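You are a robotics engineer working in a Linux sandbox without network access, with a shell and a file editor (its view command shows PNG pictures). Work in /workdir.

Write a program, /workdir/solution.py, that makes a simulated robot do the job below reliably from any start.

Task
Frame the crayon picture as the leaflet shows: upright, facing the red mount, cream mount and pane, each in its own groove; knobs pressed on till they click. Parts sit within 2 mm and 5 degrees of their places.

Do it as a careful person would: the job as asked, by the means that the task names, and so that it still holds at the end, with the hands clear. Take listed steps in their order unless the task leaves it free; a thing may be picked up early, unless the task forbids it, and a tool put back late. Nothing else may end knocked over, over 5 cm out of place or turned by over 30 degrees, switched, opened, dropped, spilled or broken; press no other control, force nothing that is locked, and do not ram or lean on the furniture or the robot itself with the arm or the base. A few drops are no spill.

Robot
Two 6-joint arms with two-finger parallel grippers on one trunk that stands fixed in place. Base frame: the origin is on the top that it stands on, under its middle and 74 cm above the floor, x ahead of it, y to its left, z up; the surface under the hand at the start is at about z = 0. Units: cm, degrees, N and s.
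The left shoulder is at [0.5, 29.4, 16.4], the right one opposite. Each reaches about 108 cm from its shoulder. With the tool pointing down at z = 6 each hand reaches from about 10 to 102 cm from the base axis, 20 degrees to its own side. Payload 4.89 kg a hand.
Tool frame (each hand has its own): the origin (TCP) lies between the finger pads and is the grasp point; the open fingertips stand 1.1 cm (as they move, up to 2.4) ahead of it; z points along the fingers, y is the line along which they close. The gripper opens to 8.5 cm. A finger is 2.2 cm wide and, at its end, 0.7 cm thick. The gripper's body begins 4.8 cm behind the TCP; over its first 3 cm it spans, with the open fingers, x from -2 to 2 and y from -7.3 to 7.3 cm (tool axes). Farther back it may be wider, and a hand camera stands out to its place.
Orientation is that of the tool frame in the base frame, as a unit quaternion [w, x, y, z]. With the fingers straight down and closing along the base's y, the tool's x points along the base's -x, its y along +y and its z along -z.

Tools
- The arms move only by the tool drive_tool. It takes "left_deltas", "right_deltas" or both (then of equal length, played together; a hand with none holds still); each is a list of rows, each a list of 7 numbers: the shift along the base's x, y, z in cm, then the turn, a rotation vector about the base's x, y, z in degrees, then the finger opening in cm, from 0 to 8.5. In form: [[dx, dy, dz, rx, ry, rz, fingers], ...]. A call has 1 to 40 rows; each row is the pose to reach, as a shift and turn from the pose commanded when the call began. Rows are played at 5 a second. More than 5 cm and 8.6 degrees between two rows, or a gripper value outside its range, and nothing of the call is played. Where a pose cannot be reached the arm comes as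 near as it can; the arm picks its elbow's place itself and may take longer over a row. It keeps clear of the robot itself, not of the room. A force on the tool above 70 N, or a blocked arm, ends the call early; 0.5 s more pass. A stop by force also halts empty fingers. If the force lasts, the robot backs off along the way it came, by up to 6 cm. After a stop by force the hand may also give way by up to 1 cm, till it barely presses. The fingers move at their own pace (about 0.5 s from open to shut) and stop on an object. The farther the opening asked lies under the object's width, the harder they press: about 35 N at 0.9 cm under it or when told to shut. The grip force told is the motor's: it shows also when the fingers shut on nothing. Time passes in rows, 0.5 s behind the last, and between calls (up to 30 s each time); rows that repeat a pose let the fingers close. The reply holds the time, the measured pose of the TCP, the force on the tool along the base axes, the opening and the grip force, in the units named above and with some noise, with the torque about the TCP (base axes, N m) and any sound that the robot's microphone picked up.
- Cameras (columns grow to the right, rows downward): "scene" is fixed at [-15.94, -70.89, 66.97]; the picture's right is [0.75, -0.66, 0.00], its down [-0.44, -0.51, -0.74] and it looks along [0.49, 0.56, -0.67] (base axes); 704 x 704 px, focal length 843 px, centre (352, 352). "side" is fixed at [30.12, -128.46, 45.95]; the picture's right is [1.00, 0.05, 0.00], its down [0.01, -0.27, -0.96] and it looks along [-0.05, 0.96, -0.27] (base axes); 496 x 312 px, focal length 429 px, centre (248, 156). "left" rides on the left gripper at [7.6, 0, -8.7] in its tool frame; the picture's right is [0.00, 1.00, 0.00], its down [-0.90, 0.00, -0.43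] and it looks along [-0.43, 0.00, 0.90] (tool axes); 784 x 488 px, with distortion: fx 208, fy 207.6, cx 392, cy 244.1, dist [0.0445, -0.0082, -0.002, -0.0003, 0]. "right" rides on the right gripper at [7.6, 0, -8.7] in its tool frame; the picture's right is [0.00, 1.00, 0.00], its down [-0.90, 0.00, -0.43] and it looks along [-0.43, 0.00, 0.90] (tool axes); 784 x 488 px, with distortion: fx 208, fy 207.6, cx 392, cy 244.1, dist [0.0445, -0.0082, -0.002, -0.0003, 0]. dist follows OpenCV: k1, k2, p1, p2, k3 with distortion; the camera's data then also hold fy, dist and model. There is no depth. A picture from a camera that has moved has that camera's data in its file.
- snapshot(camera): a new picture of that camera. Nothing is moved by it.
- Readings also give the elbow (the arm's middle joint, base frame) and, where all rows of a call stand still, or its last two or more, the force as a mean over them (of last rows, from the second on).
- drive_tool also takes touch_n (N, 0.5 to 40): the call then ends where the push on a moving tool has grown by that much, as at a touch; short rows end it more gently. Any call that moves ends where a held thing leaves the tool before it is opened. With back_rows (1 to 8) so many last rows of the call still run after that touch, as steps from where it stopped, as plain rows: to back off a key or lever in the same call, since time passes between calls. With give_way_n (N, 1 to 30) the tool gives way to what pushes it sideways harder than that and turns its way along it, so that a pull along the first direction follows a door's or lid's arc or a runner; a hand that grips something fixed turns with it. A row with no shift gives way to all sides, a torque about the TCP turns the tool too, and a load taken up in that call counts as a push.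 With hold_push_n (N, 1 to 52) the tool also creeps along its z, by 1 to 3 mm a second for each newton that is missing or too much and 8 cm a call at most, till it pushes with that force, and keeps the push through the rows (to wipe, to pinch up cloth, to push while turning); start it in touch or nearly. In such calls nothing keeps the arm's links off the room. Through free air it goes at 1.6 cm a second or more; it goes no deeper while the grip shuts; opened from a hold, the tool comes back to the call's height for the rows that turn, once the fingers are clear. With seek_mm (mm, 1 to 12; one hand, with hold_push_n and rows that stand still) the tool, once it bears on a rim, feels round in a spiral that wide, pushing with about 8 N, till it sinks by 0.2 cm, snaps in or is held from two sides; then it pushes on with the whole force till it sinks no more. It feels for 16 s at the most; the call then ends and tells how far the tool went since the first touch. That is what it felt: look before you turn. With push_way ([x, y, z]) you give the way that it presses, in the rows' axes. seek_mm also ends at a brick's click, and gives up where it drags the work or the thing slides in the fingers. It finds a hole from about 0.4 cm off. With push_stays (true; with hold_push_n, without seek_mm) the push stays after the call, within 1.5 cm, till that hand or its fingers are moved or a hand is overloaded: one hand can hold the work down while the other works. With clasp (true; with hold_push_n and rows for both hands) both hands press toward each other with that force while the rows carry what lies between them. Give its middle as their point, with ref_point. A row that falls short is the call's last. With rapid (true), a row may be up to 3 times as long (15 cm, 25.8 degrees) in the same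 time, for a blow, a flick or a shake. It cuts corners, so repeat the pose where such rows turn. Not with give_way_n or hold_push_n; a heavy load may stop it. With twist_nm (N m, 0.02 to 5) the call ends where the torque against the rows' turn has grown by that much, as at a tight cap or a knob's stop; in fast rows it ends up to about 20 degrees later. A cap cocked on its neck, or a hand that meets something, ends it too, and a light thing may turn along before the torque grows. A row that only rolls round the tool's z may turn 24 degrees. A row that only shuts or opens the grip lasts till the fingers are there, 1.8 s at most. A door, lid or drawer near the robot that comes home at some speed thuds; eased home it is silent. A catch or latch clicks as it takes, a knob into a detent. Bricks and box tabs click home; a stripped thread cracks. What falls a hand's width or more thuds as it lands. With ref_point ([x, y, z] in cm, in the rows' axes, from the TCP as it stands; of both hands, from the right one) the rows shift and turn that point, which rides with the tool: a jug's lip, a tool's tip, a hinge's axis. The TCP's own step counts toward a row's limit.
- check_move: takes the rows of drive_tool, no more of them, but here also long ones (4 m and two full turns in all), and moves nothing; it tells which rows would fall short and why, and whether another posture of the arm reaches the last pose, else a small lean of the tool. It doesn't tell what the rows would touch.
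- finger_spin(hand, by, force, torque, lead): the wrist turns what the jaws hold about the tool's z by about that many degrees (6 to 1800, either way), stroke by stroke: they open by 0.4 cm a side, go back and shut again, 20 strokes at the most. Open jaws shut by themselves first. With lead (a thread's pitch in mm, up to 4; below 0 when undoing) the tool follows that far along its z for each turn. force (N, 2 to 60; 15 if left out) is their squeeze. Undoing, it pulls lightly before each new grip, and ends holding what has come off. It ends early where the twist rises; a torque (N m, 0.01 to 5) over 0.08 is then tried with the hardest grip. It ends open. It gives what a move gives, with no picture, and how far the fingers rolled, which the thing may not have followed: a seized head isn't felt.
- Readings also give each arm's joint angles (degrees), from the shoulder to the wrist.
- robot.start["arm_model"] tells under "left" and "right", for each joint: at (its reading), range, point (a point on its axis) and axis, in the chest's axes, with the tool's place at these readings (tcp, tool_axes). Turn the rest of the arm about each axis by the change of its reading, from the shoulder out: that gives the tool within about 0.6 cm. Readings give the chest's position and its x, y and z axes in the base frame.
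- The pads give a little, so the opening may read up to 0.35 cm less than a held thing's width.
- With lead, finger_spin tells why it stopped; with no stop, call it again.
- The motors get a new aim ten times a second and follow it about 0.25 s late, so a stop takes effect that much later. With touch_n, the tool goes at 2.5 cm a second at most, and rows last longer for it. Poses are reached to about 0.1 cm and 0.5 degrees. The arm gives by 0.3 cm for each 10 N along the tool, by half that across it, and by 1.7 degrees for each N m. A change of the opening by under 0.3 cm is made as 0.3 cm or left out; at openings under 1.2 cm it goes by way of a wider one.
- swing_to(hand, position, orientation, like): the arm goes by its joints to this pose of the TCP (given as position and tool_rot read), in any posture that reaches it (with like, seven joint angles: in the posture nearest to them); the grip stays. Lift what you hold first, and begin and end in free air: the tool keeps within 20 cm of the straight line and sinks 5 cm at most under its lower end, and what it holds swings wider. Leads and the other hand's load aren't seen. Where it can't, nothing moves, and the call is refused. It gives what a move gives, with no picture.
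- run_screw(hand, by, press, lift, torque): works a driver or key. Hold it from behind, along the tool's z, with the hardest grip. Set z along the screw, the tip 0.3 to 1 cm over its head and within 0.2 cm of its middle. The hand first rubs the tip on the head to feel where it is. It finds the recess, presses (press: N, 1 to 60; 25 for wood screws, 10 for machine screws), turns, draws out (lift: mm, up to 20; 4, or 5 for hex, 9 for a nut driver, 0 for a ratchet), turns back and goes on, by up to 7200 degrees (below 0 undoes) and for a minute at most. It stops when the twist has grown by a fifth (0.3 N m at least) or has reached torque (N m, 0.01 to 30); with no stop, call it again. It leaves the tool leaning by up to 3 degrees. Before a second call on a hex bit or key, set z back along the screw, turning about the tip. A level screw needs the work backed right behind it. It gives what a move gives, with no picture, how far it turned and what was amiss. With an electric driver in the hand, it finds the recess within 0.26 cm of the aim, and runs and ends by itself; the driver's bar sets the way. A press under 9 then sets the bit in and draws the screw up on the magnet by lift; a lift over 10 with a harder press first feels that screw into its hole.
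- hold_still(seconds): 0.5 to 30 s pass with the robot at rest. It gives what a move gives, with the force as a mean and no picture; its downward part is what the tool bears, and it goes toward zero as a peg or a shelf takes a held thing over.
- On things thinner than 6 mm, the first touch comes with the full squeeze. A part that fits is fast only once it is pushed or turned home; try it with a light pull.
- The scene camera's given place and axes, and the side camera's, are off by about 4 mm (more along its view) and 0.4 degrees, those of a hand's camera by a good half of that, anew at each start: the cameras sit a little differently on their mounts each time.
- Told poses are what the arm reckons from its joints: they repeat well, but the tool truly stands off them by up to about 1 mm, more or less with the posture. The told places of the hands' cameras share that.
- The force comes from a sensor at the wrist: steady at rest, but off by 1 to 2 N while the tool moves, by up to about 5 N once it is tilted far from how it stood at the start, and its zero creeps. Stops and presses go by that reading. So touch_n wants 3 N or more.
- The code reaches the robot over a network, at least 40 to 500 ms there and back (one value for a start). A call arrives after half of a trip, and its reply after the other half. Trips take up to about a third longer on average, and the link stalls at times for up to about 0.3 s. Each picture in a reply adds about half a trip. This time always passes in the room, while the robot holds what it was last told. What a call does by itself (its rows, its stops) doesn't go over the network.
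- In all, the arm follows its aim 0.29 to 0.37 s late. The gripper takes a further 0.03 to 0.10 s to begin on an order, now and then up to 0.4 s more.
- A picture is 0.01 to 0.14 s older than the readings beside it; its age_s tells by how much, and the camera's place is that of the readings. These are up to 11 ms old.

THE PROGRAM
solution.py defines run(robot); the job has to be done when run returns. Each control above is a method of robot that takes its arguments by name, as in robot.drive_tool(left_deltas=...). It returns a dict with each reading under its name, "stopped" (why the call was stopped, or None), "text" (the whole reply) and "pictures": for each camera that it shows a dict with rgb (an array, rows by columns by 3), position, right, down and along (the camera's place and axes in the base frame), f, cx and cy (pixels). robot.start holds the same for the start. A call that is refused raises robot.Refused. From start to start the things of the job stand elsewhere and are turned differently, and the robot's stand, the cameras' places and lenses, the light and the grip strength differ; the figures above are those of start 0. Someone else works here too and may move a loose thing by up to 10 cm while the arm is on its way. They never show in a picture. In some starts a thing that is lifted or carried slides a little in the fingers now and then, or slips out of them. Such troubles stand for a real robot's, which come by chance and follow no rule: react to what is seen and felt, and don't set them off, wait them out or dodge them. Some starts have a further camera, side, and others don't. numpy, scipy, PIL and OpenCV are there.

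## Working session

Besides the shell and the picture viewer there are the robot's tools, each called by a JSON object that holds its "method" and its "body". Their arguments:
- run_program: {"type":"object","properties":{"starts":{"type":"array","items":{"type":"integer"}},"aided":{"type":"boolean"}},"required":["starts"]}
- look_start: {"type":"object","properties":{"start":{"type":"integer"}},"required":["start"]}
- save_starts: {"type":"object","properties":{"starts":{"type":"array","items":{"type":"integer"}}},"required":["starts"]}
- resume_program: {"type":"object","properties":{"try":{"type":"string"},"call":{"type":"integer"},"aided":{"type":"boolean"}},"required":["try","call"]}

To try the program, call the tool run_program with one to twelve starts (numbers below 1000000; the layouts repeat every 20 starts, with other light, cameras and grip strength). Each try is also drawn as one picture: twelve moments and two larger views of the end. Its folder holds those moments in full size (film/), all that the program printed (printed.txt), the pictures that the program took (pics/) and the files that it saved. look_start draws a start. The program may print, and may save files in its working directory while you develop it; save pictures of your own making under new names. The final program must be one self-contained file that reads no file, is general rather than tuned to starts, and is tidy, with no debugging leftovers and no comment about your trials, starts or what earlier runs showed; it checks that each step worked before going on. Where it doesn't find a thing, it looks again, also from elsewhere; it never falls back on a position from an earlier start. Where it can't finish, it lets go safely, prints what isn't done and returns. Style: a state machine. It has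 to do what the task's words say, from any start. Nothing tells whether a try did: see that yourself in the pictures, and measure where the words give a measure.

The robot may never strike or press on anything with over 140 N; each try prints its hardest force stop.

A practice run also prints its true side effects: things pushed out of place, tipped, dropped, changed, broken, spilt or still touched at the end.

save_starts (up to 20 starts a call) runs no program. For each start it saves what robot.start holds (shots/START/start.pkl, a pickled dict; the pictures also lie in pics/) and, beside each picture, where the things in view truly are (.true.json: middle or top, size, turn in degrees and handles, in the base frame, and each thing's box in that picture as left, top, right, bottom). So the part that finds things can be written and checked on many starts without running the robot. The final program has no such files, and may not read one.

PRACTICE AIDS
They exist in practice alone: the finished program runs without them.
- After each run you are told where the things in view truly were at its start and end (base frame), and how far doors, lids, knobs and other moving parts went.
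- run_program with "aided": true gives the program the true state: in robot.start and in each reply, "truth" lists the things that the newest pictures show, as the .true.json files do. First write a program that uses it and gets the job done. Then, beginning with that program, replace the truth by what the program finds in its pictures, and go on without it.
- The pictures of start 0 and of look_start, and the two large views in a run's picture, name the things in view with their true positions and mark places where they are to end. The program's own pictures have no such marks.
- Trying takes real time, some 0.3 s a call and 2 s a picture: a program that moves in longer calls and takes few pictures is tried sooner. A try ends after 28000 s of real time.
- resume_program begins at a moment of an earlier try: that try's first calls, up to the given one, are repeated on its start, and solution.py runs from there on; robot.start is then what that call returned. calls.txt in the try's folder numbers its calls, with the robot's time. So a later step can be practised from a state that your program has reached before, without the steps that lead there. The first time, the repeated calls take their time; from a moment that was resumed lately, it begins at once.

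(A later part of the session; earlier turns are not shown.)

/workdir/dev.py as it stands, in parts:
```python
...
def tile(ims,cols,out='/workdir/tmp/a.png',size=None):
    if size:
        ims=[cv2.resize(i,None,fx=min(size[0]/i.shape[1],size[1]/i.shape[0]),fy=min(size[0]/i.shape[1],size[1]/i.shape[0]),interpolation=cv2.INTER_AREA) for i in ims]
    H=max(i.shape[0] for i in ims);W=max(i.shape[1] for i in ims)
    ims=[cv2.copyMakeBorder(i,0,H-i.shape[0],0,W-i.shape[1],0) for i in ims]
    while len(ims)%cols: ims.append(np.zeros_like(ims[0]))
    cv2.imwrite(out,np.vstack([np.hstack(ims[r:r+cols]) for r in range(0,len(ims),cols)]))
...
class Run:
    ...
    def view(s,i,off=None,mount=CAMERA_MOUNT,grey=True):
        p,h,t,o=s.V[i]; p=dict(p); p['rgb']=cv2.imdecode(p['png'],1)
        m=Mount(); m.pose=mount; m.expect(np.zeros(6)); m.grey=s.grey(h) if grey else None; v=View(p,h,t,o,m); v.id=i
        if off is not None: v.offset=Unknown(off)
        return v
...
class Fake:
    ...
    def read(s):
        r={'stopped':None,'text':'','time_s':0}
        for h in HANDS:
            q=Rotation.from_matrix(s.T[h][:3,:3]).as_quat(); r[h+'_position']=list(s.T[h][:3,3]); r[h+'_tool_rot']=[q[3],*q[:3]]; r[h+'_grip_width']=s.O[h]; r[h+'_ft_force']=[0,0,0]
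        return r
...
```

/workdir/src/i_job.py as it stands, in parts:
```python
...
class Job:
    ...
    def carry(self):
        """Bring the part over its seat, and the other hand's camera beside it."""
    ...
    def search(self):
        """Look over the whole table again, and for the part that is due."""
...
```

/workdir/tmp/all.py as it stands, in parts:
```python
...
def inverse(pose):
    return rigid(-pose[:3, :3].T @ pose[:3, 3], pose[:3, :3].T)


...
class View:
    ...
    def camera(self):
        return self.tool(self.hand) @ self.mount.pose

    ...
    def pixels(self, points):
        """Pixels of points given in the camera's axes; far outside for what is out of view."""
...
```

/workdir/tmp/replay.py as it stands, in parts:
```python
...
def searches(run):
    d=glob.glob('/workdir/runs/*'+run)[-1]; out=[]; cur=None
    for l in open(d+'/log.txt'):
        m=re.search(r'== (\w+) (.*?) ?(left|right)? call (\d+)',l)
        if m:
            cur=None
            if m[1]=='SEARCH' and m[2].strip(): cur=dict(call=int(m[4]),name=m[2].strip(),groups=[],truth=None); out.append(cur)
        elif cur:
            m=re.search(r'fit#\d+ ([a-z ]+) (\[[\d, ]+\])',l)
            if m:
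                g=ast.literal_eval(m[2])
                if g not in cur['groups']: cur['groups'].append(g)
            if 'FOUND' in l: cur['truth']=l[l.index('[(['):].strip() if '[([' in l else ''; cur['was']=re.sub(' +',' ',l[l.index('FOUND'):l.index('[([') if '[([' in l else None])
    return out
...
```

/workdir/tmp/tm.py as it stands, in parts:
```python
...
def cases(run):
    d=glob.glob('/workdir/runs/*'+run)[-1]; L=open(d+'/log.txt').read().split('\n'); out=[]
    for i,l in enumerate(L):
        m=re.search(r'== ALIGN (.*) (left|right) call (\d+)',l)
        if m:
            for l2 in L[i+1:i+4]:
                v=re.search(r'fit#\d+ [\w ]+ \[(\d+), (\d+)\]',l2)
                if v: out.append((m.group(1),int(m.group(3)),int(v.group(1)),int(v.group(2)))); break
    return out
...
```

View /workdir/runs/049_start500/film.png

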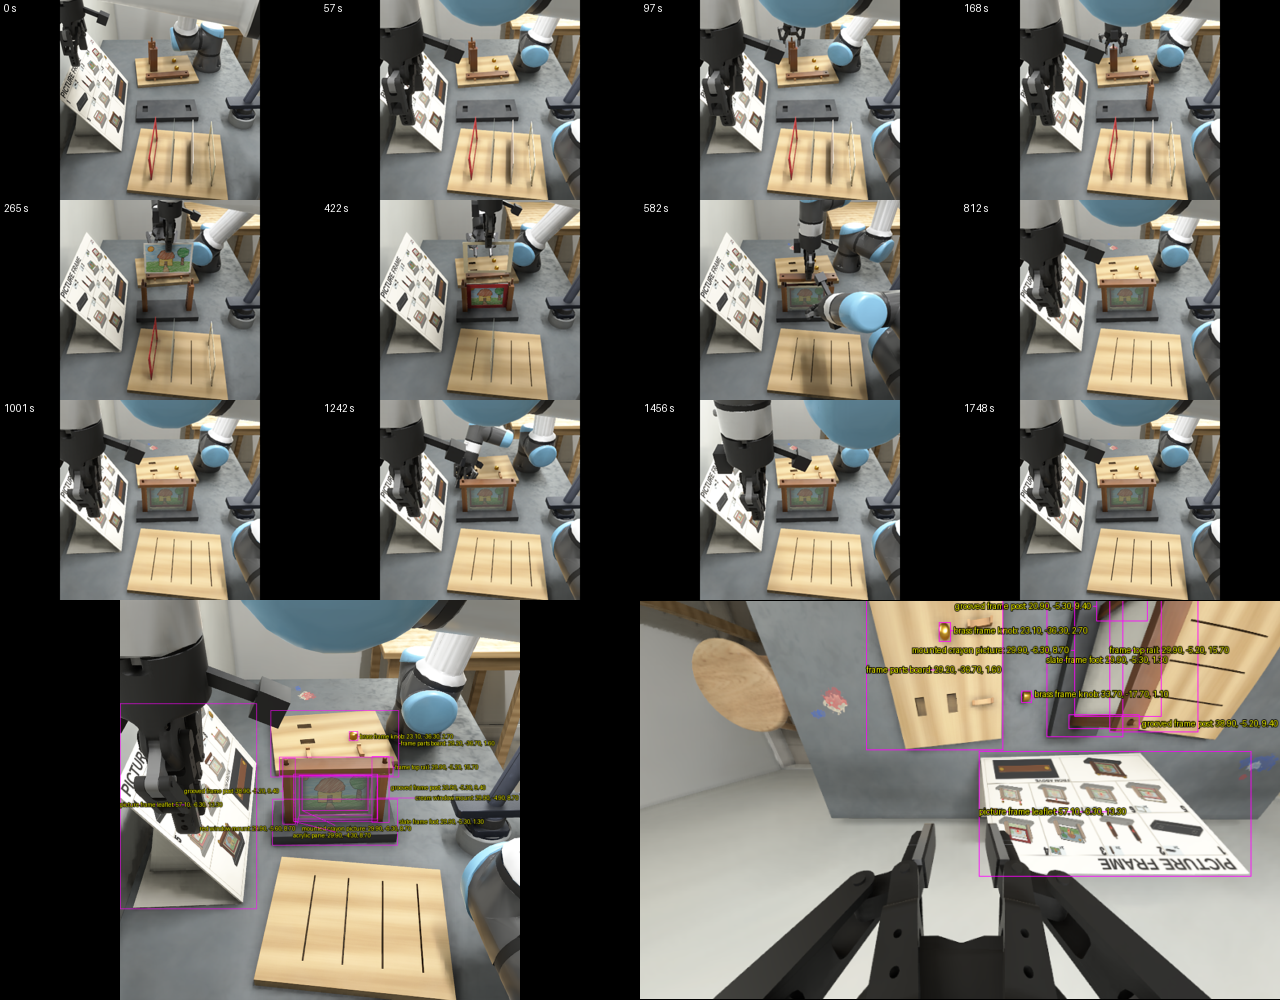

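```bash
cd /workdir && grep -B1 "FOUND knob" runs/049_start500/log.txt | grep fit | cut -c1-60; cat > tmp/v3.py <<'EOF'
from dev import *
import re
R=Run('049_start500'); L=open(R.d+'/log.txt').read().split('\n'); ims=[]
for i,l in enumerate(L):
    if 'FOUND knob' in l:
        ids=eval(re.search(r'\[[\d, ]+\]',L[i-1]).group(0)); c=np.array(re.search(r'\[(.*?)\]',l).group(1).split(),float)
        for k in (ids+[None]*3)[:3]:
            if k is None: ims.append(np.zeros((200,200,3),np.uint8)); continue
            v=R.view(k); p=v.pixels(carry(inverse(v.camera()),c))
            im=cv2.getRectSubPix(v.rgb[...,::-1].astype(np.uint8),(66,66),tuple(map(float,p)))
            im=cv2.resize(im,(200,200),interpolation=cv2.INTER_CUBIC); cv2.putText(im,'%d'%k,(2,14),0,0.5,(0,255,255)); ims.append(im)
tile(ims,9)
EOF
./py tmp/v3.py; cat src/d_find.py src/e_arm.py
```

```text
 717.3   fit#603 knob [79, 80, 81] 0.41 moved [-0.04  0.03  
 908.9   fit#771 knob [97, 98, 99] 0.00 moved [ 0.05  0.04 -
1062.4   fit#903 knob [112, 113] 0.54 moved [ 0.36 -0.33 -0.
1257.3   fit#1087 knob [132, 133, 134] 0.61 moved [ 0.08 -0.
1432.0   fit#1252 knob [150, 151, 152] 0.00 moved [ 0.48  0.
1525.1   fit#1364 knob [161, 162, 163] 0.57 moved [ 0.09 -0.
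1679.1   fit#1490 knob [176, 177, 178] 0.49 moved [ 0.02 -0.


# --------------------------------------------------------------------------
# Finding things anywhere on the table
# --------------------------------------------------------------------------

CELL = 0.3
TABLE_X, TABLE_Y = np.arange(2, 70, CELL), np.arange(-78, 72, CELL)


def ramp(value, zero, one):
    return np.clip((value - zero) / (one - zero), 0, 1)


def log_tones(view):
    return np.log(cv2.GaussianBlur(view.rgb, (0, 0), 0.8) + 4)


def table_tones(view):
    """The tones that a picture has in places all over the table."""
    points = carry(inverse(view.camera()), grid(np.arange(12, 56), np.arange(-55, 56), 0))
    pixels = view.pixels(points)
    return sample(log_tones(view), pixels)[view.inside(pixels) & ~view.hidden(points, [])]


def of_hue(tones, tone, tolerance):
    return tones[np.ptp(tones - tone, axis=1) < tolerance]


def balance(views):
    """Take the commonest hue in one camera's pictures of the whole table for that of the bare table."""
    tones = np.vstack([table_tones(view) for view in views])
    tones = tones[tones.mean(1) > np.percentile(tones.mean(1), 20)]
    views[0].mount.grey = np.median(max((of_hue(tones, tone, 0.04) for tone in tones[::20]), key=len), axis=0)


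def colours(view):
    """How much each pixel has of each of the kit's colours, with the bare table taken as grey."""
    if view.colours is None:
        bare = of_hue(table_tones(view), view.mount.grey, 0.05)
        tones = log_tones(view) - np.median(np.vstack([bare] + 30 * [view.mount.grey]), axis=0)
        red, yellow, light = tones[..., 0] - tones[..., 1], tones[..., 1] - tones[..., 2], tones.mean(2)
        dull = np.maximum(np.abs(red), np.abs(yellow))
        found = {
            "wood": ramp(yellow, 0.1, 0.2) * ramp(red - 0.75 * yellow, 0.05, 0) * ramp(light, -0.6, -0.3),
            "walnut": ramp(red, 0.08, 0.18) * ramp(red - 0.68 * yellow, -0.03, 0.04) * ramp(red, 0.85, 0.7),
            "brass": ramp(yellow, 0.38, 0.55) * ramp(red - 0.45 * yellow, 0.06, -0.02) * ramp(light, -1.2, -0.8),
            "red": ramp(red, 0.5, 0.8),
            "grey": ramp(dull, 0.16, 0.08) * ramp(light, 0.4, 0.2),
            "white": ramp(dull, 0.22, 0.14) * ramp(light, 0.1, 0.35),
            "sky": ramp(red + yellow, -0.02, -0.12),
        }
        found.update({"not " + name: 1 - found[name] for name in ("brass", "white")})
        view.colours = {name: value.astype(np.float32) for name, value in found.items()}
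    return view.colours


def colour_share(colour, thing, points, views, things):
    """The mean of a colour over those of a thing's points that the views show, or None."""
    values = []
    for view in views:
        seen = carry(view.seen(thing), points)
        pixels = view.pixels(seen)
        clear = view.inside(pixels) & ~view.hidden(seen, [t for t in things if t is not thing])
        values += list(sample(colours(view)[colour], pixels)[clear])
    return float(np.mean(values)) if values else None


def looks_right(thing, views, things):
    """How well the thing's colours are shown where it is thought to be, from 0 to 1."""
    shares = [colour_share(cue, thing, points, views, things)
              for cue, points in thing.shape.marks if not cue.startswith("edge")]
    return min((share for share in shares if share is not None), default=1.0)


class TopView:
    """Pictures laid out on level planes over the table, to slide shapes over."""

    def __init__(self, views):
        self.views, self.planes, self.maps = views, {}, {}

    def plane(self, height):
        if height not in self.planes:
            x, y = np.meshgrid(TABLE_X, TABLE_Y, indexing="ij")
            layers = []
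            for view in self.views:
                points = carry(inverse(view.camera()), np.stack([x, y, np.full_like(x, height)], -1))
                pixels = view.pixels(points)
                clear = np.kron(~view.hidden(points[::3, ::3], []), np.ones((3, 3), bool))[:len(x), :x.shape[1]]
                clear = ndimage.binary_erosion(clear & view.inside(pixels), iterations=2)
                layers.append((view, pixels, clear.astype(np.float32)))
            self.planes[height] = layers
        return self.planes[height]

    def fuse(self, height, layers):
        weights = [clear for _, _, clear in self.plane(height)]
        return (sum(w * layer for w, layer in zip(weights, layers)) + 0.003) / (sum(weights) + 0.01)

    def colour(self, name, height):
        if (name, height) not in self.maps:
            layers = [sample(colours(view)[name], pixels) for view, pixels, _ in self.plane(height)]
            self.maps[name, height] = self.fuse(height, layers)
        return self.maps[name, height]

    def edge(self, direction, height):
        """How clearly an edge runs across the direction (degrees) at or next to each cell."""
        if ("edge", height) not in self.maps:
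            tensors = []
            for view, pixels, _ in self.plane(height):
                dx, dy = np.gradient(sample(view.tone, pixels) / view.faint, axis=(0, 1))
                tensors.append([cv2.blur(t.mean(2), (2, 2)) for t in (dx * dx - dy * dy, 2 * dx * dy)])
            self.maps["edge", height] = tensors
        c, s = float(np.cos(np.radians(2 * direction))), float(np.sin(np.radians(2 * direction)))
        energies = [np.maximum(c * a + s * b, 0) for a, b in self.maps["edge", height]]
        return self.fuse(height, [cv2.dilate(e / (e + 6), np.ones((3, 3), np.uint8)) for e in energies])

    def candidates(self, shape, yaws, count):
        """The likeliest poses of a shape that stands on the table, turned by one of the yaws."""
        best = np.zeros((len(TABLE_X), len(TABLE_Y)), np.float32)
        best_yaw, border = np.zeros_like(best), 90
        for yaw in yaws:
            pose, score = turn(z=yaw), 1.0
            for cue, points in shape.marks:
                points, total = carry(pose, points), 0.0
                for height in set(np.round(points[:, 2], 1)):
                    if cue.startswith("edge"):
                        axis = pose[:3, "xy".index(cue[-1])]
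                        field = self.edge(np.degrees(np.arctan2(axis[1], axis[0])), height)
                    else:
                        field = self.colour(cue, height)
                    field = np.pad(field, border)
                    level = points[np.round(points[:, 2], 1) == height]
                    for i, j in np.round(level[:, :2] / CELL).astype(int) + border:
                        total = total + field[i:i + best.shape[0], j:j + best.shape[1]]
                score = score * total / len(points)
            best_yaw[score > best] = yaw
            best = np.maximum(best, score)
        best = best ** (1 / len(shape.marks))
        result = []
        for _ in range(count):
            i, j = np.unravel_index(cv2.blur(best, (2, 2)).argmax(), best.shape)
            if best[i, j] > 0.25:
                result.append(flat(TABLE_X[i], TABLE_Y[j], 0, best_yaw[i, j]))
            best[max(i - 9, 0):i + 10, max(j - 9, 0):j + 10] = 0
        return result


# --------------------------------------------------------------------------
# The arms' bulk, to keep them off the room, each other and themselves
# --------------------------------------------------------------------------

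UPPER_ARM, FOREARM, WRIST_OFFSET, WRIST_LINK, WRIST_TO_TCP = 42.5, 39.2, 13.4, 10.0, 24.2
PALM = np.vstack([np.c_[grid((-1, 0, 1), (-2, 0, 2), -5.8), np.full(9, 1.0)],
                  [(0, 0, -11, 4.4), (8.0, 0, -10.3, 3.0), (5.0, 0, -12.5, 2.0)]])


def beads(start, end, radius, count):
    """Spheres (x, y, z, radius) strung from start to end."""
    return np.c_[np.linspace(start, end, count), np.full(count, radius)]


TRUNK = np.vstack([beads((0, 0, 4), (0, 0, 14), 7.5, 3), beads((0, 0, 16), (-16, 0, 72), 4.5, 14)])


def hand_spheres(opening):
    """The gripper and its camera in the tool frame, without the finger pads."""
    half, tip = opening / 2, fingertip(opening)
    spheres = [beads((0, 0, -8.6), (0, 0, -17), 4.4, 4), [(8.0, 0, -10.3, 3.0), (5.0, 0, -12.5, 2.0)]]
    for side in (-1, 1):
        spheres += [beads((0, side * (half + 1.1), tip - 4.6), (0, side * 5.0, -6.5), 2.0, 3)]
    return np.vstack(spheres)


def pad_spheres(opening):
    half, tip, sides = opening / 2, fingertip(opening), np.array([-1, 1])
    layers = [(grid((-1.1, 1.1), np.r_[sides * half, sides * (half + 0.7)], tip), 0),
              (grid((-0.75, 0, 0.75), sides * (half + 0.35), tip - np.linspace(0.35, 3.4, 6)), 0.35),
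              (grid((-0.5, 0.5), sides * (half + 0.9), tip - 2.7), 0.6)]
    return np.vstack([np.c_[points, np.full(len(points), radius)] for points, radius in layers])


def place_spheres(pose, spheres):
    return np.c_[carry(pose, spheres[:, :3]), spheres[:, 3]]


def sphere_gap(first, second):
    distance = np.linalg.norm(first[:, None, :3] - second[None, :, :3], axis=-1)
    return float((distance - first[:, None, 3] - second[None, :, 3]).min())


def box_gap(spheres, pose, boxes):
    boxes = np.array(boxes)
    local = carry(inverse(pose), spheres[:, :3])[:, None]
    beyond = np.maximum(boxes[None, :, 0] - local, local - boxes[None, :, 1])
    distance = np.linalg.norm(np.maximum(beyond, 0), axis=-1) + np.minimum(beyond.max(-1), 0)
    return float((distance - spheres[:, None, 3]).min())


def overlap(first, second):
    """How deep two boxes, each a pair of a pose and a box, lie in each other; below 0 if they are apart."""
    axes = [pose[:3, :3].T for pose, _ in (first, second)]
    axes = np.vstack(axes + [np.cross(axes[0][:, None], axes[1][None]).reshape(-1, 3)])
    lengths = np.linalg.norm(axes, axis=1)
    axes = axes[lengths > 0.02] / lengths[lengths > 0.02, None]
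    one, other = (carry(pose, grid(*extent.T)) @ axes.T for pose, extent in (first, second))
    return float(np.minimum(one.max(0) - other.min(0), other.max(0) - one.min(0)).min())


class Posture:
    """Where an arm's links are, elbow up, when its tool has a given pose."""

    def __init__(self, shoulder, tool, opening):
        side, axis = np.sign(shoulder[1]), tool[:3, 2]
        wrist = tool[:3, 3] - WRIST_TO_TCP * axis
        out = (wrist - shoulder)[:2]
        span = np.linalg.norm(out)
        heading = np.arctan2(out[1], out[0]) + side * np.arcsin(min(WRIST_OFFSET / span, 1))
        ahead = np.array([np.cos(heading), np.sin(heading), 0])
        inward = side * np.array([ahead[1], -ahead[0], 0])
        link = side * np.cross(inward, axis)
        square = np.linalg.norm(link)
        link /= max(square, 1e-6)
        knuckle = wrist - WRIST_LINK * link
        far, high = (knuckle - shoulder) @ ahead, knuckle[2] - shoulder[2]
        stretch = np.hypot(far, high)
        bend = (UPPER_ARM ** 2 + stretch ** 2 - FOREARM ** 2) / (2 * UPPER_ARM * stretch)
        rise = np.arctan2(high, far) + np.arccos(np.clip(bend, -1, 1))
        elbow = shoulder + UPPER_ARM * (np.cos(rise) * ahead + np.sin(rise) * UP)

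        self.heading = side * np.degrees(heading)
        self.roll = np.degrees(np.arctan2(link @ tool[:3, 1], -link @ tool[:3, 0]))
        self.reached = (span > WRIST_OFFSET + 3 and 16 < stretch < UPPER_ARM + FOREARM - 2
                        and square > 0.35 and abs(self.roll) < 172 and np.degrees(rise) < 175)
        self.root = np.vstack([beads(shoulder - 14 * UP, shoulder + 1 * UP, 6.8, 4),
                               beads(shoulder + 4 * inward, shoulder + 15.8 * inward, 6.2, 4),
                               beads(shoulder + 13.8 * inward, elbow + 13.8 * inward, 5.2, 12)])
        self.middle = np.vstack([beads(elbow + 2 * inward, elbow + 15 * inward, 6.0, 4),
                                 beads(elbow + 0.7 * inward, knuckle - 12.7 * inward, 4.3, 12),
                                 beads(knuckle - 14 * inward, knuckle, 4.3, 5)])
        self.end = np.vstack([beads(knuckle - link, wrist + link, 4.3, 4),
                              beads(wrist - 2 * axis, wrist + 6 * axis, 4.3, 3),
                              place_spheres(tool, hand_spheres(opening))])
        self.pads = place_spheres(tool, pad_spheres(opening))
        self.spheres = np.vstack([self.root, self.middle, self.end])

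    def own_gap(self):
        return min(sphere_gap(np.vstack([self.end, self.pads]), self.root),
                   sphere_gap(self.end[7:], self.middle[:16]))
```

View /workdir/tmp/a.png

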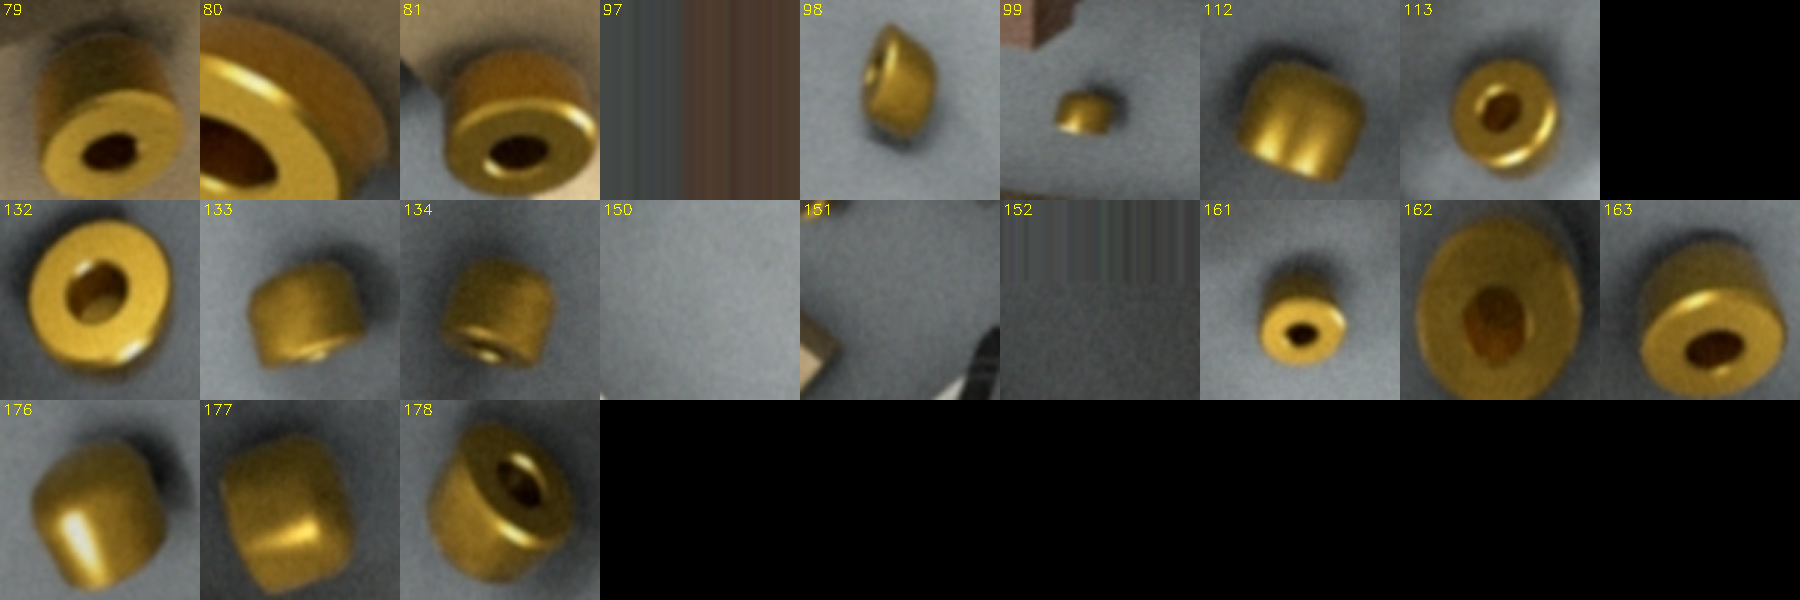

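```bash
cd /workdir && W=150 ./lg.sh 049_start500 "805.6 == SEARCH" "FOUND" | grep knob | awk '{printf "%s %s %s %s | ", $2,$(NF-7),$4,$5; if (NR%5==0) print ""}'; echo; W=150 ./lg.sh 049_start500 "1336.4 == SEARCH" "FOUND" | grep knob | cut -c1-110 | awk 'NR<9 || $0 !~ / 0.00 moved/' ; cat src/d_hunt.py
```

```text
== == knob right | fit#683 0.64 [87, 88, | fit#685 0.00 [87, 88, | fit#687 0.00 [87, 88, | fit#690 0.51 [94, 95, | 
fit#693 0.48 [94, 95, | fit#696 0.53 [94, 95, | fit#699 0.53 [94, 95, | fit#702 0.56 [94, 95, | fit#705 0.48 [94, 95, | 
fit#708 0.42 [94, 95, | fit#711 0.52 [94, 95, | fit#714 0.53 [94, 95, | fit#717 moved [94, 95, | fit#720 0.50 [94, 95, | 
fit#723 0.50 [94, 95, | fit#726 0.52 [94, 95, | fit#729 0.54 [94, 95, | fit#732 0.00 [97, 98, | fit#735 0.00 [97, 98, | 
fit#738 0.00 [97, 98, | fit#741 0.00 [97, 98, | fit#744 moved [97, 98, | fit#747 0.00 [97, 98, | fit#750 0.00 [97, 98, | 
fit#753 0.00 [97, 98, | fit#756 0.00 [97, 98, | fit#759 0.00 [97, 98, | fit#762 0.00 [97, 98, | fit#765 0.00 [97, 98, | 
fit#768 moved [97, 98, | fit#771 0.00 [97, 98, | FOUND 0.07] [35.23 -17.79 | 
1336.4 == SEARCH knob right call 520 cpu 220
1381.6 fit#1164 knob [140, 141, 142, 143, 144, 145, 146] 0.73 moved [0.14 0.03 -0.19 0.02 1. -0.01]
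1381.6 fit#1166 knob [140, 141, 142, 143, 144, 145, 146] 0.00 moved [0.01 0.03 0.13 -2.46 0.76 0.3 ]
1381.6 fit#1168 knob [140, 141, 142, 143, 144, 145, 146] 0.00 moved [-0.03 0.09 0.05 -0.08 0.17 0.03]
1414.3 fit#1171 knob [147, 148, 149] 0.52 moved [-0.01 -0.08 -0.06 -5.28 -4.64 0.14]
1414.3 fit#1174 knob [147, 148, 149] 0.47 moved [-0.04 0.05 0.43 1.69 -1.07 0.02]
1414.3 fit#1177 knob [147, 148, 149] 0.40 moved [-0.06 0.14 -0.11 -2.99 1.89 -0.07]
1414.3 fit#1180 knob [147, 148, 149] 0.37 moved [0.09 -0.45 0.07 1.83 -4.47 -0.09]
1414.3 fit#1183 knob [147, 148, 149] 0.36 moved [0.27 -0.52 -0.12 0.8 1.84 -0.04]
1414.3 fit#1186 knob [147, 148, 149] 0.38 moved [-0.04 -0.06 0.05 -3.16 -2.92 -0.08]
1414.3 fit#1189 knob [147, 148, 149] 0.37 moved [-0.06 -0.16 0.17 -1.32 4.71 0 ]
1414.3 fit#1192 knob [147, 148, 149] 0.42 moved [-0.01 -0.15 0.09 0.21 -4.13 -0.15]
1414.3 fit#1195 knob [147, 148, 149] 0.44 moved [0.06 -0.23 0.11 -1.2 -4.16 -0.05]
1414.3 fit#1198 knob [147, 148, 149] 0.42 moved [0 -0.23 0.06 -0.17 4.59 0.03]
1414.3 fit#1201 knob [147, 148, 149] 0.35 moved [-0.01 -0.03 0.07 -4.25 -6.3 -0.09]
1414.3 fit#1204 knob [147, 148, 149] 0.38 moved [0.03 -0.06 0.1 9.06 -0.67 0.11]
1414.3 fit#1207 knob [147, 148, 149] 0.39 moved [0.02 -0.03 -0.01 0.49 2.45 0.02]
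1414.3 fit#1210 knob [147, 148, 149] 0.41 moved [-0.02 -0.11 0.09 6.9 0.34 0.05]
1432.0 FOUND knob [43.3 -18.02 1.21] z axis [-0.08 0.09 0.99] y axis [0 1. -0.09] []


# --------------------------------------------------------------------------
# Finding a part that lies any way up
# --------------------------------------------------------------------------

DIRECTIONS, UNSEEN = 8, 0.3
FACES = np.array([turn(), turn(x=180), turn(x=90), turn(x=-90), turn(y=90), turn(y=-90)])


class Evidence:
    """The edges of a picture that the known things do not account for, sorted by their direction."""

    def __init__(self, view, known):
        self.view, self.fields = view, {}
        height, width = view.tone.shape[:2]
        pixels = np.stack(np.meshgrid(np.arange(0, width, 2.0), np.arange(0, height, 2.0)), -1)
        lens = np.array([[view.focal[0], 0, view.centre[0]], [0, view.focal[1], view.centre[1]], [0, 0, 1]])
        rays = cv2.undistortPoints(pixels.reshape(-1, 1, 2), lens, np.array(view.dist, float))
        rays = np.c_[rays[:, 0], np.ones(len(rays))].reshape(*pixels.shape[:2], 3)
        depth = view.depth(rays, known)
        for leaflet in (thing for thing in known if thing.name == "leaflet"):
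            depth[first_hit(rays, view.seen(leaflet), leaflet.shape.bulk, 0) < depth] = 0
        self.depth = depth.repeat(2, 0).repeat(2, 1)[:height, :width].astype(np.float32)

        fresh = np.ones((height, width), np.uint8)
        for thing in known:
            trace = Trace(view, thing, known, 1)
            along = 7 * trace.normal[:, ::-1] * (1, -1)
            strokes = np.round(np.stack([trace.origin - along, trace.origin + along], 1)).astype(np.int32)
            cv2.polylines(fresh, strokes, False, 0, 4)

        dy, dx = np.gradient((view.tone - cv2.GaussianBlur(view.tone, (0, 0), 2.5)) / view.faint, axis=(0, 1))
        x, y = np.meshgrid(*[np.arange(-5, 6)] * 2)
        energies = []
        for angle in np.arange(DIRECTIONS) * np.pi / DIRECTIONS:
            c, s = float(np.cos(angle)), float(np.sin(angle))
            line = np.exp(-0.5 * (((c * x + s * y) / 3) ** 2 + ((c * y - s * x) / 0.6) ** 2)).astype(np.float32)
            line[line < 0.1] = 0
            energies.append(np.square(cv2.filter2D(c * dy - s * dx, -1, line / line.sum())).mean(2))
        strongest = np.max(energies, 0)
        rival = 0.15 * cv2.dilate(strongest, np.ones((7, 7), np.uint8)) + 0.25
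        clutter = 8 * cv2.GaussianBlur(np.median(energies, 0), (0, 0), 6)
        self.ridges = [fresh * energy / (strongest + rival + clutter) for energy in energies]

    def field(self, blur):
        """The ridges, each widened to about blur pixels."""
        if blur not in self.fields:
            disc = cv2.getStructuringElement(cv2.MORPH_ELLIPSE, (2 * round(blur) + 1,) * 2)
            self.fields[blur] = np.array([cv2.GaussianBlur(cv2.dilate(ridge, disc), (0, 0), 0.3 + blur / 2)
                                          for ridge in self.ridges])
        return self.fields[blur]

    def spots(self, pixels, depths):
        """Rows and columns of the pixels, and whether what lies there is in sight."""
        sighted = self.view.inside(pixels)
        columns, rows = np.moveaxis(np.where(sighted[..., None], pixels + 0.5, 0).astype(np.int32), -1, 0)
        return rows, columns, sighted & (depths < self.depth[rows, columns] + 0.6)

    def rate(self, shape, poses, blur):
        """For each pose a row: how well the picture shows the shape's edges and colours there."""
        poses = (inverse(self.view.camera()) @ poses).astype(np.float32)

        def project(points):
            seen = np.einsum("nij,kj->nki", poses[:, :3, :3], points.astype(np.float32), optimize=True)
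            seen += poses[:, None, :3, 3]
            return self.view.pixels(seen), seen[..., 2]

        cues = []
        if len(shape.sketch):
            lengths = np.linalg.norm(shape.sketch[:, 1] - shape.sketch[:, 0], axis=1)
            pieces = [np.linspace(*edge, int(length // 3.5) + 2) for edge, length in zip(shape.sketch, lengths)]
            starts, ends = (np.vstack([piece[span] for piece in pieces]) for span in (np.s_[:-1], np.s_[1:]))
            middles = (starts + ends) / 2
            (pixels, depths), (ahead, _) = project(middles), project(0.9 * middles + 0.1 * ends)
            run = ahead - pixels
            bins = np.round(np.arctan2(run[..., 1], run[..., 0]) * DIRECTIONS / np.pi).astype(np.int32) % DIRECTIONS
            rows, columns, sighted = self.spots(pixels, depths)
            eyes = -np.einsum("nji,nj->ni", poses[:, :3, :3], poses[:, :3, 3])
            outward = np.isclose(middles, shape.bulk[0][1]) * 1.0 - np.isclose(middles, shape.bulk[0][0])
            facing = np.any(outward * (eyes[:, None] - middles) > 0, axis=-1) | (np.abs(outward).sum(1) < 2)
            values = np.where(sighted, self.field(blur)[bins, rows, columns], UNSEEN)
            cues.append(np.sum(values * facing, 1) / np.maximum(facing.sum(1), 1))
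        for colour, points in shape.marks:
            rows, columns, sighted = self.spots(*project(points))
            cues.append(np.where(sighted, colours(self.view)[colour][rows, columns], UNSEEN).mean(1))
        return np.transpose(cues)


def resting_poses(shape, near, count):
    """Poses by chance in which a shape might have come to rest, most of them near a place."""
    chance = np.random.default_rng(3)
    heights = np.ptp(shape.corners @ FACES[:, 2, :3].T, axis=0)
    likely = 1 / (heights + 3)
    tilts = chance.normal(0, 1, (count, 3)) * (1, 1, 0) * chance.choice((0, 8, 25), (count, 1))
    yaws = chance.uniform(0, 360, (count, 1)) * UP
    poses = nudges(np.c_[0 * yaws, yaws]) @ nudges(np.c_[0 * tilts, tilts])
    poses = poses @ FACES[chance.choice(len(FACES), count, p=likely / likely.sum())]
    poses[:, :2, 3] = near[:2] + chance.normal(0, 1, (count, 2)) * chance.choice((5, 10, 25), (count, 1))
    poses = poses @ inverse(shape.centre)
    floors = chance.choice((0, 0, RACK_FLOOR, BOARD_TOP, BOARD_TOP, FOOT_TOP), count)
    poses[:, 2, 3] = floors - (poses[:, 2, :3] @ shape.corners.T).min(1)
    return poses


def hunt(shape, evidence, poses, pivot, ways, count):
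    """Let the best of many guessed poses climb by random steps about the pivot; returns the best few."""
    chance = np.random.default_rng(4)

    def rate(guesses, blur):
        lots = np.array_split(guesses, len(guesses) // 8000 + 1)
        return np.concatenate([np.mean([seen.rate(shape, lot, blur) for seen in evidence], 0).prod(1) for lot in lots])

    scores = rate(poses, 6)
    for keep, blur, stride in ((600, 6, 1), (400, 6, 1), (250, 4, 0.8), (150, 4, 0.6), (100, 2, 0.4), (70, 2, 0.3),
                               (50, 1, 0.2), (50, 1, 0.1)):
        poses = poses[np.argsort(-scores)[:keep]]
        steps = chance.normal(0, stride, (len(poses), 50, 6)) * ways * (chance.random((len(poses), 50, 6)) < 0.6)
        steps[:, 0] = 0
        tries = poses.repeat(50, 0) @ about(pivot, nudges(steps.reshape(-1, 6)))
        rates = rate(tries, blur).reshape(-1, 50)
        poses, scores = tries[50 * np.arange(len(poses)) + rates.argmax(1)], rates.max(1)
    best = []
    for pose in poses[np.argsort(-scores)]:
        if all(np.linalg.norm(gap(pose @ shape.centre, other @ shape.centre)[:3]) > 0.8 for other in best):
            best.append(pose)
    return best[:count]
```

```bash
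cd /workdir && wc -l src/*.py && cat src/a_base.py src/b_shapes.py
```

```text
   118 src/a_base.py
   165 src/b_shapes.py
   293 src/c_vision.py
   145 src/d_find.py
   127 src/d_hunt.py
   103 src/e_arm.py
   297 src/f_rig.py
   400 src/g_scout.py
   343 src/h_plan.py
   541 src/i_job.py
  2532 total
"""Frame the crayon picture as the leaflet shows.

The order is: both posts with their grooves facing each other, the picture, the red mount, the cream
mount, the pane, the rail, and the two knobs, which are pressed till they click.

All things are found by fitting the edges of their shapes to the pictures of the two hand cameras.
The state machine (Job) takes each part through PLAN, APPROACH, GRASP, CARRY, ALIGN, INSERT, RELEASE,
PRESS and VERIFY. A step that fails leads to RECOVER, from where the part is looked for and taken anew.
"""

import itertools
import re
from dataclasses import dataclass
from enum import Enum

import cv2
import numpy as np
from scipy import ndimage
from scipy.sparse import csgraph
from scipy.spatial.transform import Rotation

HANDS = ("left", "right")
OTHER = {"left": "right", "right": "left"}
SIDE = {"left": 1, "right": -1}
UP = np.array([0.0, 0.0, 1.0])


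class Trouble(Exception):
    """A step did not work; the state machine decides what to try next."""


# --------------------------------------------------------------------------
# Rigid transforms (4 x 4, cm and degrees)
# --------------------------------------------------------------------------

def rigid(position=(0, 0, 0), rotation=None):
    pose = np.eye(4)
    pose[:3, 3] = position
    if rotation is not None:
        pose[:3, :3] = rotation
    return pose


def shift(x=0.0, y=0.0, z=0.0):
    return rigid((x, y, z))


def turn(x=0.0, y=0.0, z=0.0):
    """A turn by the rotation vector (x, y, z)."""
    return rigid(rotation=cv2.Rodrigues(np.radians([x, y, z]))[0])


def nudge(step):
    """The transform of a six-vector: a shift, then a rotation vector."""
    return shift(*step[:3]) @ turn(*step[3:])


def nudges(steps):
    """The transforms of many six-vectors."""
    poses = np.tile(np.eye(4), (len(steps), 1, 1))
    poses[:, :3, 3], poses[:, :3, :3] = steps[:, :3], Rotation.from_rotvec(steps[:, 3:], degrees=True).as_matrix()
    return poses


def about(pivot, move):
    """A move that is given in the axes of a pivot."""
    return pivot @ move @ inverse(pivot)


def rotvec(rotation):
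    return Rotation.from_matrix(rotation).as_rotvec(degrees=True)


def gap(first, second):
    """The six-vector that leads from one pose to another, in the first one's axes."""
    between = inverse(first) @ second
    return np.r_[between[:3, 3], rotvec(between[:3, :3])]


def within(first, second, distance, angle):
    off = gap(first, second)
    return np.linalg.norm(off[:3]) < distance and np.linalg.norm(off[3:]) < angle


def inverse(pose):
    return rigid(-pose[:3, :3].T @ pose[:3, 3], pose[:3, :3].T)


def carry(pose, points):
    return np.asarray(points, float) @ pose[:3, :3].T + pose[:3, 3]


def yaw_of(pose):
    return np.degrees(np.arctan2(pose[1, 0], pose[0, 0]))


def tilt_of(pose):
    return np.degrees(np.arccos(np.clip(pose[2, 2], -1, 1)))


def wrap(angle):
    return (angle + 180) % 360 - 180


def flat(x, y, z, yaw):
    """An upright pose."""
    return shift(x, y, z) @ turn(z=yaw)


def hand_pose(position, yaw, lean=0.0):
    """Fingers down, the camera on the side opposite to yaw, the wrist leaning toward yaw."""
    return rigid(position) @ turn(z=yaw) @ turn(y=180 + lean)


def box(x, y, z):
    """A box as its lowest and its highest corner; a single number is a half width."""
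    spans = [(-s, s) if np.isscalar(s) else sorted(s) for s in (x, y, z)]
    return np.array(spans, float).T


# --------------------------------------------------------------------------
# The kit's shapes
# --------------------------------------------------------------------------

class Shape:
    """What a thing looks like.

    lines: straight edges; details: edges on the +x face, which blur together when seen from aside;
    clouds: convex bodies, of which only the outline counts;
    solids: boxes that hide what lies behind; bulk: boxes to keep clear of;
    marks: pairs of a cue (a colour or an edge) and the points that show it;
    sketch: the few long edges by which it is known from afar.
    """

    def __init__(self, lines=(), clouds=(), solids=(), bulk=None, marks=(), details=(), sketch=()):
        self.lines, self.details, self.sketch = (np.array(edges, float).reshape(-1, 2, 3)
                                                 for edges in (lines, details, sketch))
        self.clouds, self.solids, self.marks = list(clouds), list(solids), list(marks)
        self.bulk = self.solids if bulk is None else bulk
        if self.bulk:
            self.corners = np.vstack([grid(*part.T) for part in self.bulk])
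            self.centre = shift(*self.bulk[0].mean(0))

    def edges(self, eye):
        """All edges as seen from eye."""
        result = [self.lines] + [self.details] * bool(eye[0] > 1 + 0.7 * abs(eye[1]))
        for cloud in self.clouds:
            ahead = cloud.mean(0) - eye
            across = np.linalg.svd(ahead[None])[2][1:]
            rays = cloud - eye
            image = 1e3 * (rays @ across.T) / np.maximum(rays @ ahead, 1e-3)[:, None] * np.linalg.norm(ahead)
            result.append(loop(cloud[cv2.convexHull(image.astype(np.float32), returnPoints=False)[:, 0]]))
        return np.concatenate(result)

    def spheres(self):
        """Spheres that fill the bulk."""
        result = []
        for low, high in self.bulk:
            radius = np.clip((high - low).min() / 2, 0.3, 1.2)
            inset = np.minimum(0.7 * radius, (high - low) / 2)
            counts = np.ceil((high - low - 2 * inset) / 2.2).astype(int) + 1
            points = grid(*[np.linspace(a, b, n) for a, b, n in zip(low + inset, high - inset, counts)])
            result.append(np.c_[points, np.full(len(points), radius)])
        return np.vstack(result)


def grid(xs, ys, zs):
    return np.array(list(itertools.product(*map(np.atleast_1d, (xs, ys, zs)))), float)


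def loop(corners):
    corners = np.array(corners, float)
    return np.stack([corners, np.roll(corners, -1, axis=0)], axis=1)


def ring(x, radius, z, count=14):
    angles = np.arange(count) * 2 * np.pi / count
    return np.c_[x + radius * np.cos(angles), radius * np.sin(angles), np.full(count, z)]


def lathe(x, profile):
    return np.vstack([ring(x, radius, z, 20) for radius, z in profile])


def rectangle(x, y, z, middle=0.0):
    return loop([(middle - x, -y, z), (middle + x, -y, z), (middle + x, y, z), (middle - x, y, z)])


def box_edges(x, y, height):
    bottom, top = rectangle(x, y, 0), rectangle(x, y, height)
    return np.concatenate([bottom, top, np.stack([bottom[:, 0], top[:, 0]], axis=1)])


def outline_marks(x, y, z):
    return [("edge x", grid((-x, x), np.linspace(-0.8, 0.8, 7) * y, z)),
            ("edge y", grid(np.linspace(-0.85, 0.85, 9) * x, (-y, y), z))]


BOARD_TOP, RACK_FLOOR = 1.8, 0.6
FOOT_TOP, SOCKET_X, SOCKET_DEPTH = 2.6, 9.0, 1.4
POST_TOP, PEG_TOP, PEG_X = 13.8, 16.4, -0.3
GROOVES, GROOVE_END = (-1.05, -0.35, 0.35, 1.05), 2.65
SHEET_HALF, SHEET_TOP = 8.52, 12.08
RAIL_TOP, RAIL_HOLE_X = 1.4, 9.3
KNOB_TOP = 1.7


def board_shape():
    return Shape(box_edges(12.5, 15, BOARD_TOP), solids=[box(12.5, 15, (0, BOARD_TOP))],
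                 marks=[("wood", grid((-11, -4, 3, 11), (-13.5, -12, -2, 12, 13.5), BOARD_TOP))]
                 + outline_marks(12.5, 15, BOARD_TOP))


def foot_shape():
    sockets = [rectangle(1.05, 1.85, FOOT_TOP, x) for x in (-SOCKET_X, SOCKET_X)]
    return Shape(np.concatenate([box_edges(12.5, 5.5, FOOT_TOP)[4:]] + sockets),
                 solids=[box(12.5, 5.5, (0, FOOT_TOP))],
                 marks=[("grey", grid(np.linspace(-11, 11, 7), (-4, 4), FOOT_TOP)),
                        ("edge x", grid((-10.05, -7.95, 7.95, 10.05), (-0.9, 0.9), FOOT_TOP))]
                 + outline_marks(12.5, 5.5, FOOT_TOP))


def post_shape():
    """Upright on its origin, the grooves facing +x."""
    body = np.delete(box_edges(1, 1.8, POST_TOP), 5, axis=0)
    grooves = [[(1, y + side, 2.5), (1, y + side, POST_TOP - 0.6)] for y in GROOVES for side in (-0.135, 0.135)]
    funnels = [[(0.25, -1.3, POST_TOP), (0.25, 1.3, POST_TOP)]]
    peg = lathe(PEG_X, [(0.4, POST_TOP), (0.4, PEG_TOP - 0.1), (0.3, PEG_TOP)])
    solids = [box(1, 1.8, (0, POST_TOP)), box((PEG_X - 0.26, PEG_X + 0.26), 0.26, (POST_TOP, PEG_TOP - 0.1))]
    return Shape(np.concatenate([body, funnels]), [peg], solids, details=grooves, sketch=box_edges(1, 1.8, POST_TOP),
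                 marks=[("walnut", grid(0, (-1, 1), z)) for z in (2.5, 7.5, 13)])


def sheet_shape(window=None, clear=False):
    """Upright on its origin; the picture's drawing faces +y."""
    slab = box(SHEET_HALF, 0.09, (0, SHEET_TOP))
    outline = loop([(-SHEET_HALF, 0, 0), (SHEET_HALF, 0, 0), (SHEET_HALF, 0, SHEET_TOP), (-SHEET_HALF, 0, SHEET_TOP)])
    lines, solids = outline[:0], [] if clear else [slab]
    if window:
        x, bar = SHEET_HALF - window[0], window[1]
        lines = loop([(-x, 0, bar), (x, 0, bar), (x, 0, SHEET_TOP - bar), (-x, 0, SHEET_TOP - bar)])
        solids = [box((s * (x + 0.1), s * SHEET_HALF), 0.09, (0, SHEET_TOP)) for s in (-1, 1)]
        solids += [box(SHEET_HALF, 0.09, z) for z in ((0, bar - 0.1), (SHEET_TOP - bar + 0.1, SHEET_TOP))]
    return Shape(lines, [grid(*slab.T)], solids, [slab], sketch=np.concatenate([outline, lines]))


def rail_shape():
    holes = [loop(ring(x, 0.54, z, 10)) for x in (-RAIL_HOLE_X, RAIL_HOLE_X) for z in (0, RAIL_TOP)]
    body = box_edges(10.6, 1.8, RAIL_TOP)
    return Shape(np.concatenate([body] + holes), solids=[box(10.6, 1.8, (0, RAIL_TOP))], sketch=body,
                 marks=[("walnut", grid(np.linspace(-8, 8, 5), (-0.9, 0.9), RAIL_TOP / 2))])


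def knob_shape():
    body = lathe(0, [(1.02, 0), (1.09, 0.3), (1.09, 1.1), (0.89, 1.55), (0.5, KNOB_TOP)])
    return Shape(loop(ring(0, 0.44, 0, 8)), [body], [box(0.7, 0.7, (0, 1.4))], [box(1.1, 1.1, (0, KNOB_TOP))],
                 marks=[("brass", ring(0, 0.7, 0.9, 10)), ("not brass", ring(0, 2.2, 0.9, 10))])


def leaflet_shape():
    """The front edge along y through the origin, the page leaning back toward +x."""
    page = np.array([(0, -21, 0.1), (0, 21, 0.1), (14, 21, 26.5), (14, -21, 26.5)])
    steps = [box((x, 20), 21.3, (0, (x + 2) * 26.5 / 14)) for x in np.arange(0, 14, 2.0)]
    margin = np.array([(0.53 * z, y, z) for z in (1.5, 6) for y in (-20.2, -1, 20.2)])
    return Shape(loop(page), bulk=steps,
                 marks=[("white", margin), ("grey", grid(-1.2, (-15, -5, 5, 15), 0)),
                        ("not white", grid(1.5, (-23, 23), 1.5)), ("edge x", grid(0, np.linspace(-19, 19, 9), 0))])


def slot_shape():
    return Shape([[(-SHEET_HALF, 0, BOARD_TOP - RACK_FLOOR), (SHEET_HALF, 0, BOARD_TOP - RACK_FLOOR)]])


SHAPES = {"foot": foot_shape(), "board": board_shape(), "leaflet": leaflet_shape(), "post": post_shape(),
          "picture": sheet_shape(), "red mount": sheet_shape((2.05, 1.52)), "cream mount": sheet_shape((1.45, 0.92)),
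          "pane": sheet_shape(clear=True), "rail": rail_shape(), "knob": knob_shape(), "slot": slot_shape()}
SHEETS = ("picture", "red mount", "cream mount", "pane")
ORDER = ("post", "post") + SHEETS + ("rail", "knob", "knob")

# The places that the two boards have for their parts.
CRADLES = (("post", flat(-1, 6, RACK_FLOOR, 0)), ("post", flat(6.5, 6, RACK_FLOOR, 0)), ("rail", flat(-8, 0, 2.6, 90)),
           ("knob", flat(-1, -6, BOARD_TOP, 0)), ("knob", flat(6.5, -6, BOARD_TOP, 0)))
SLOTS = tuple(shift(0, y, RACK_FLOOR) for y in (-10.5, -4.3, 1.9, 8.1))
```

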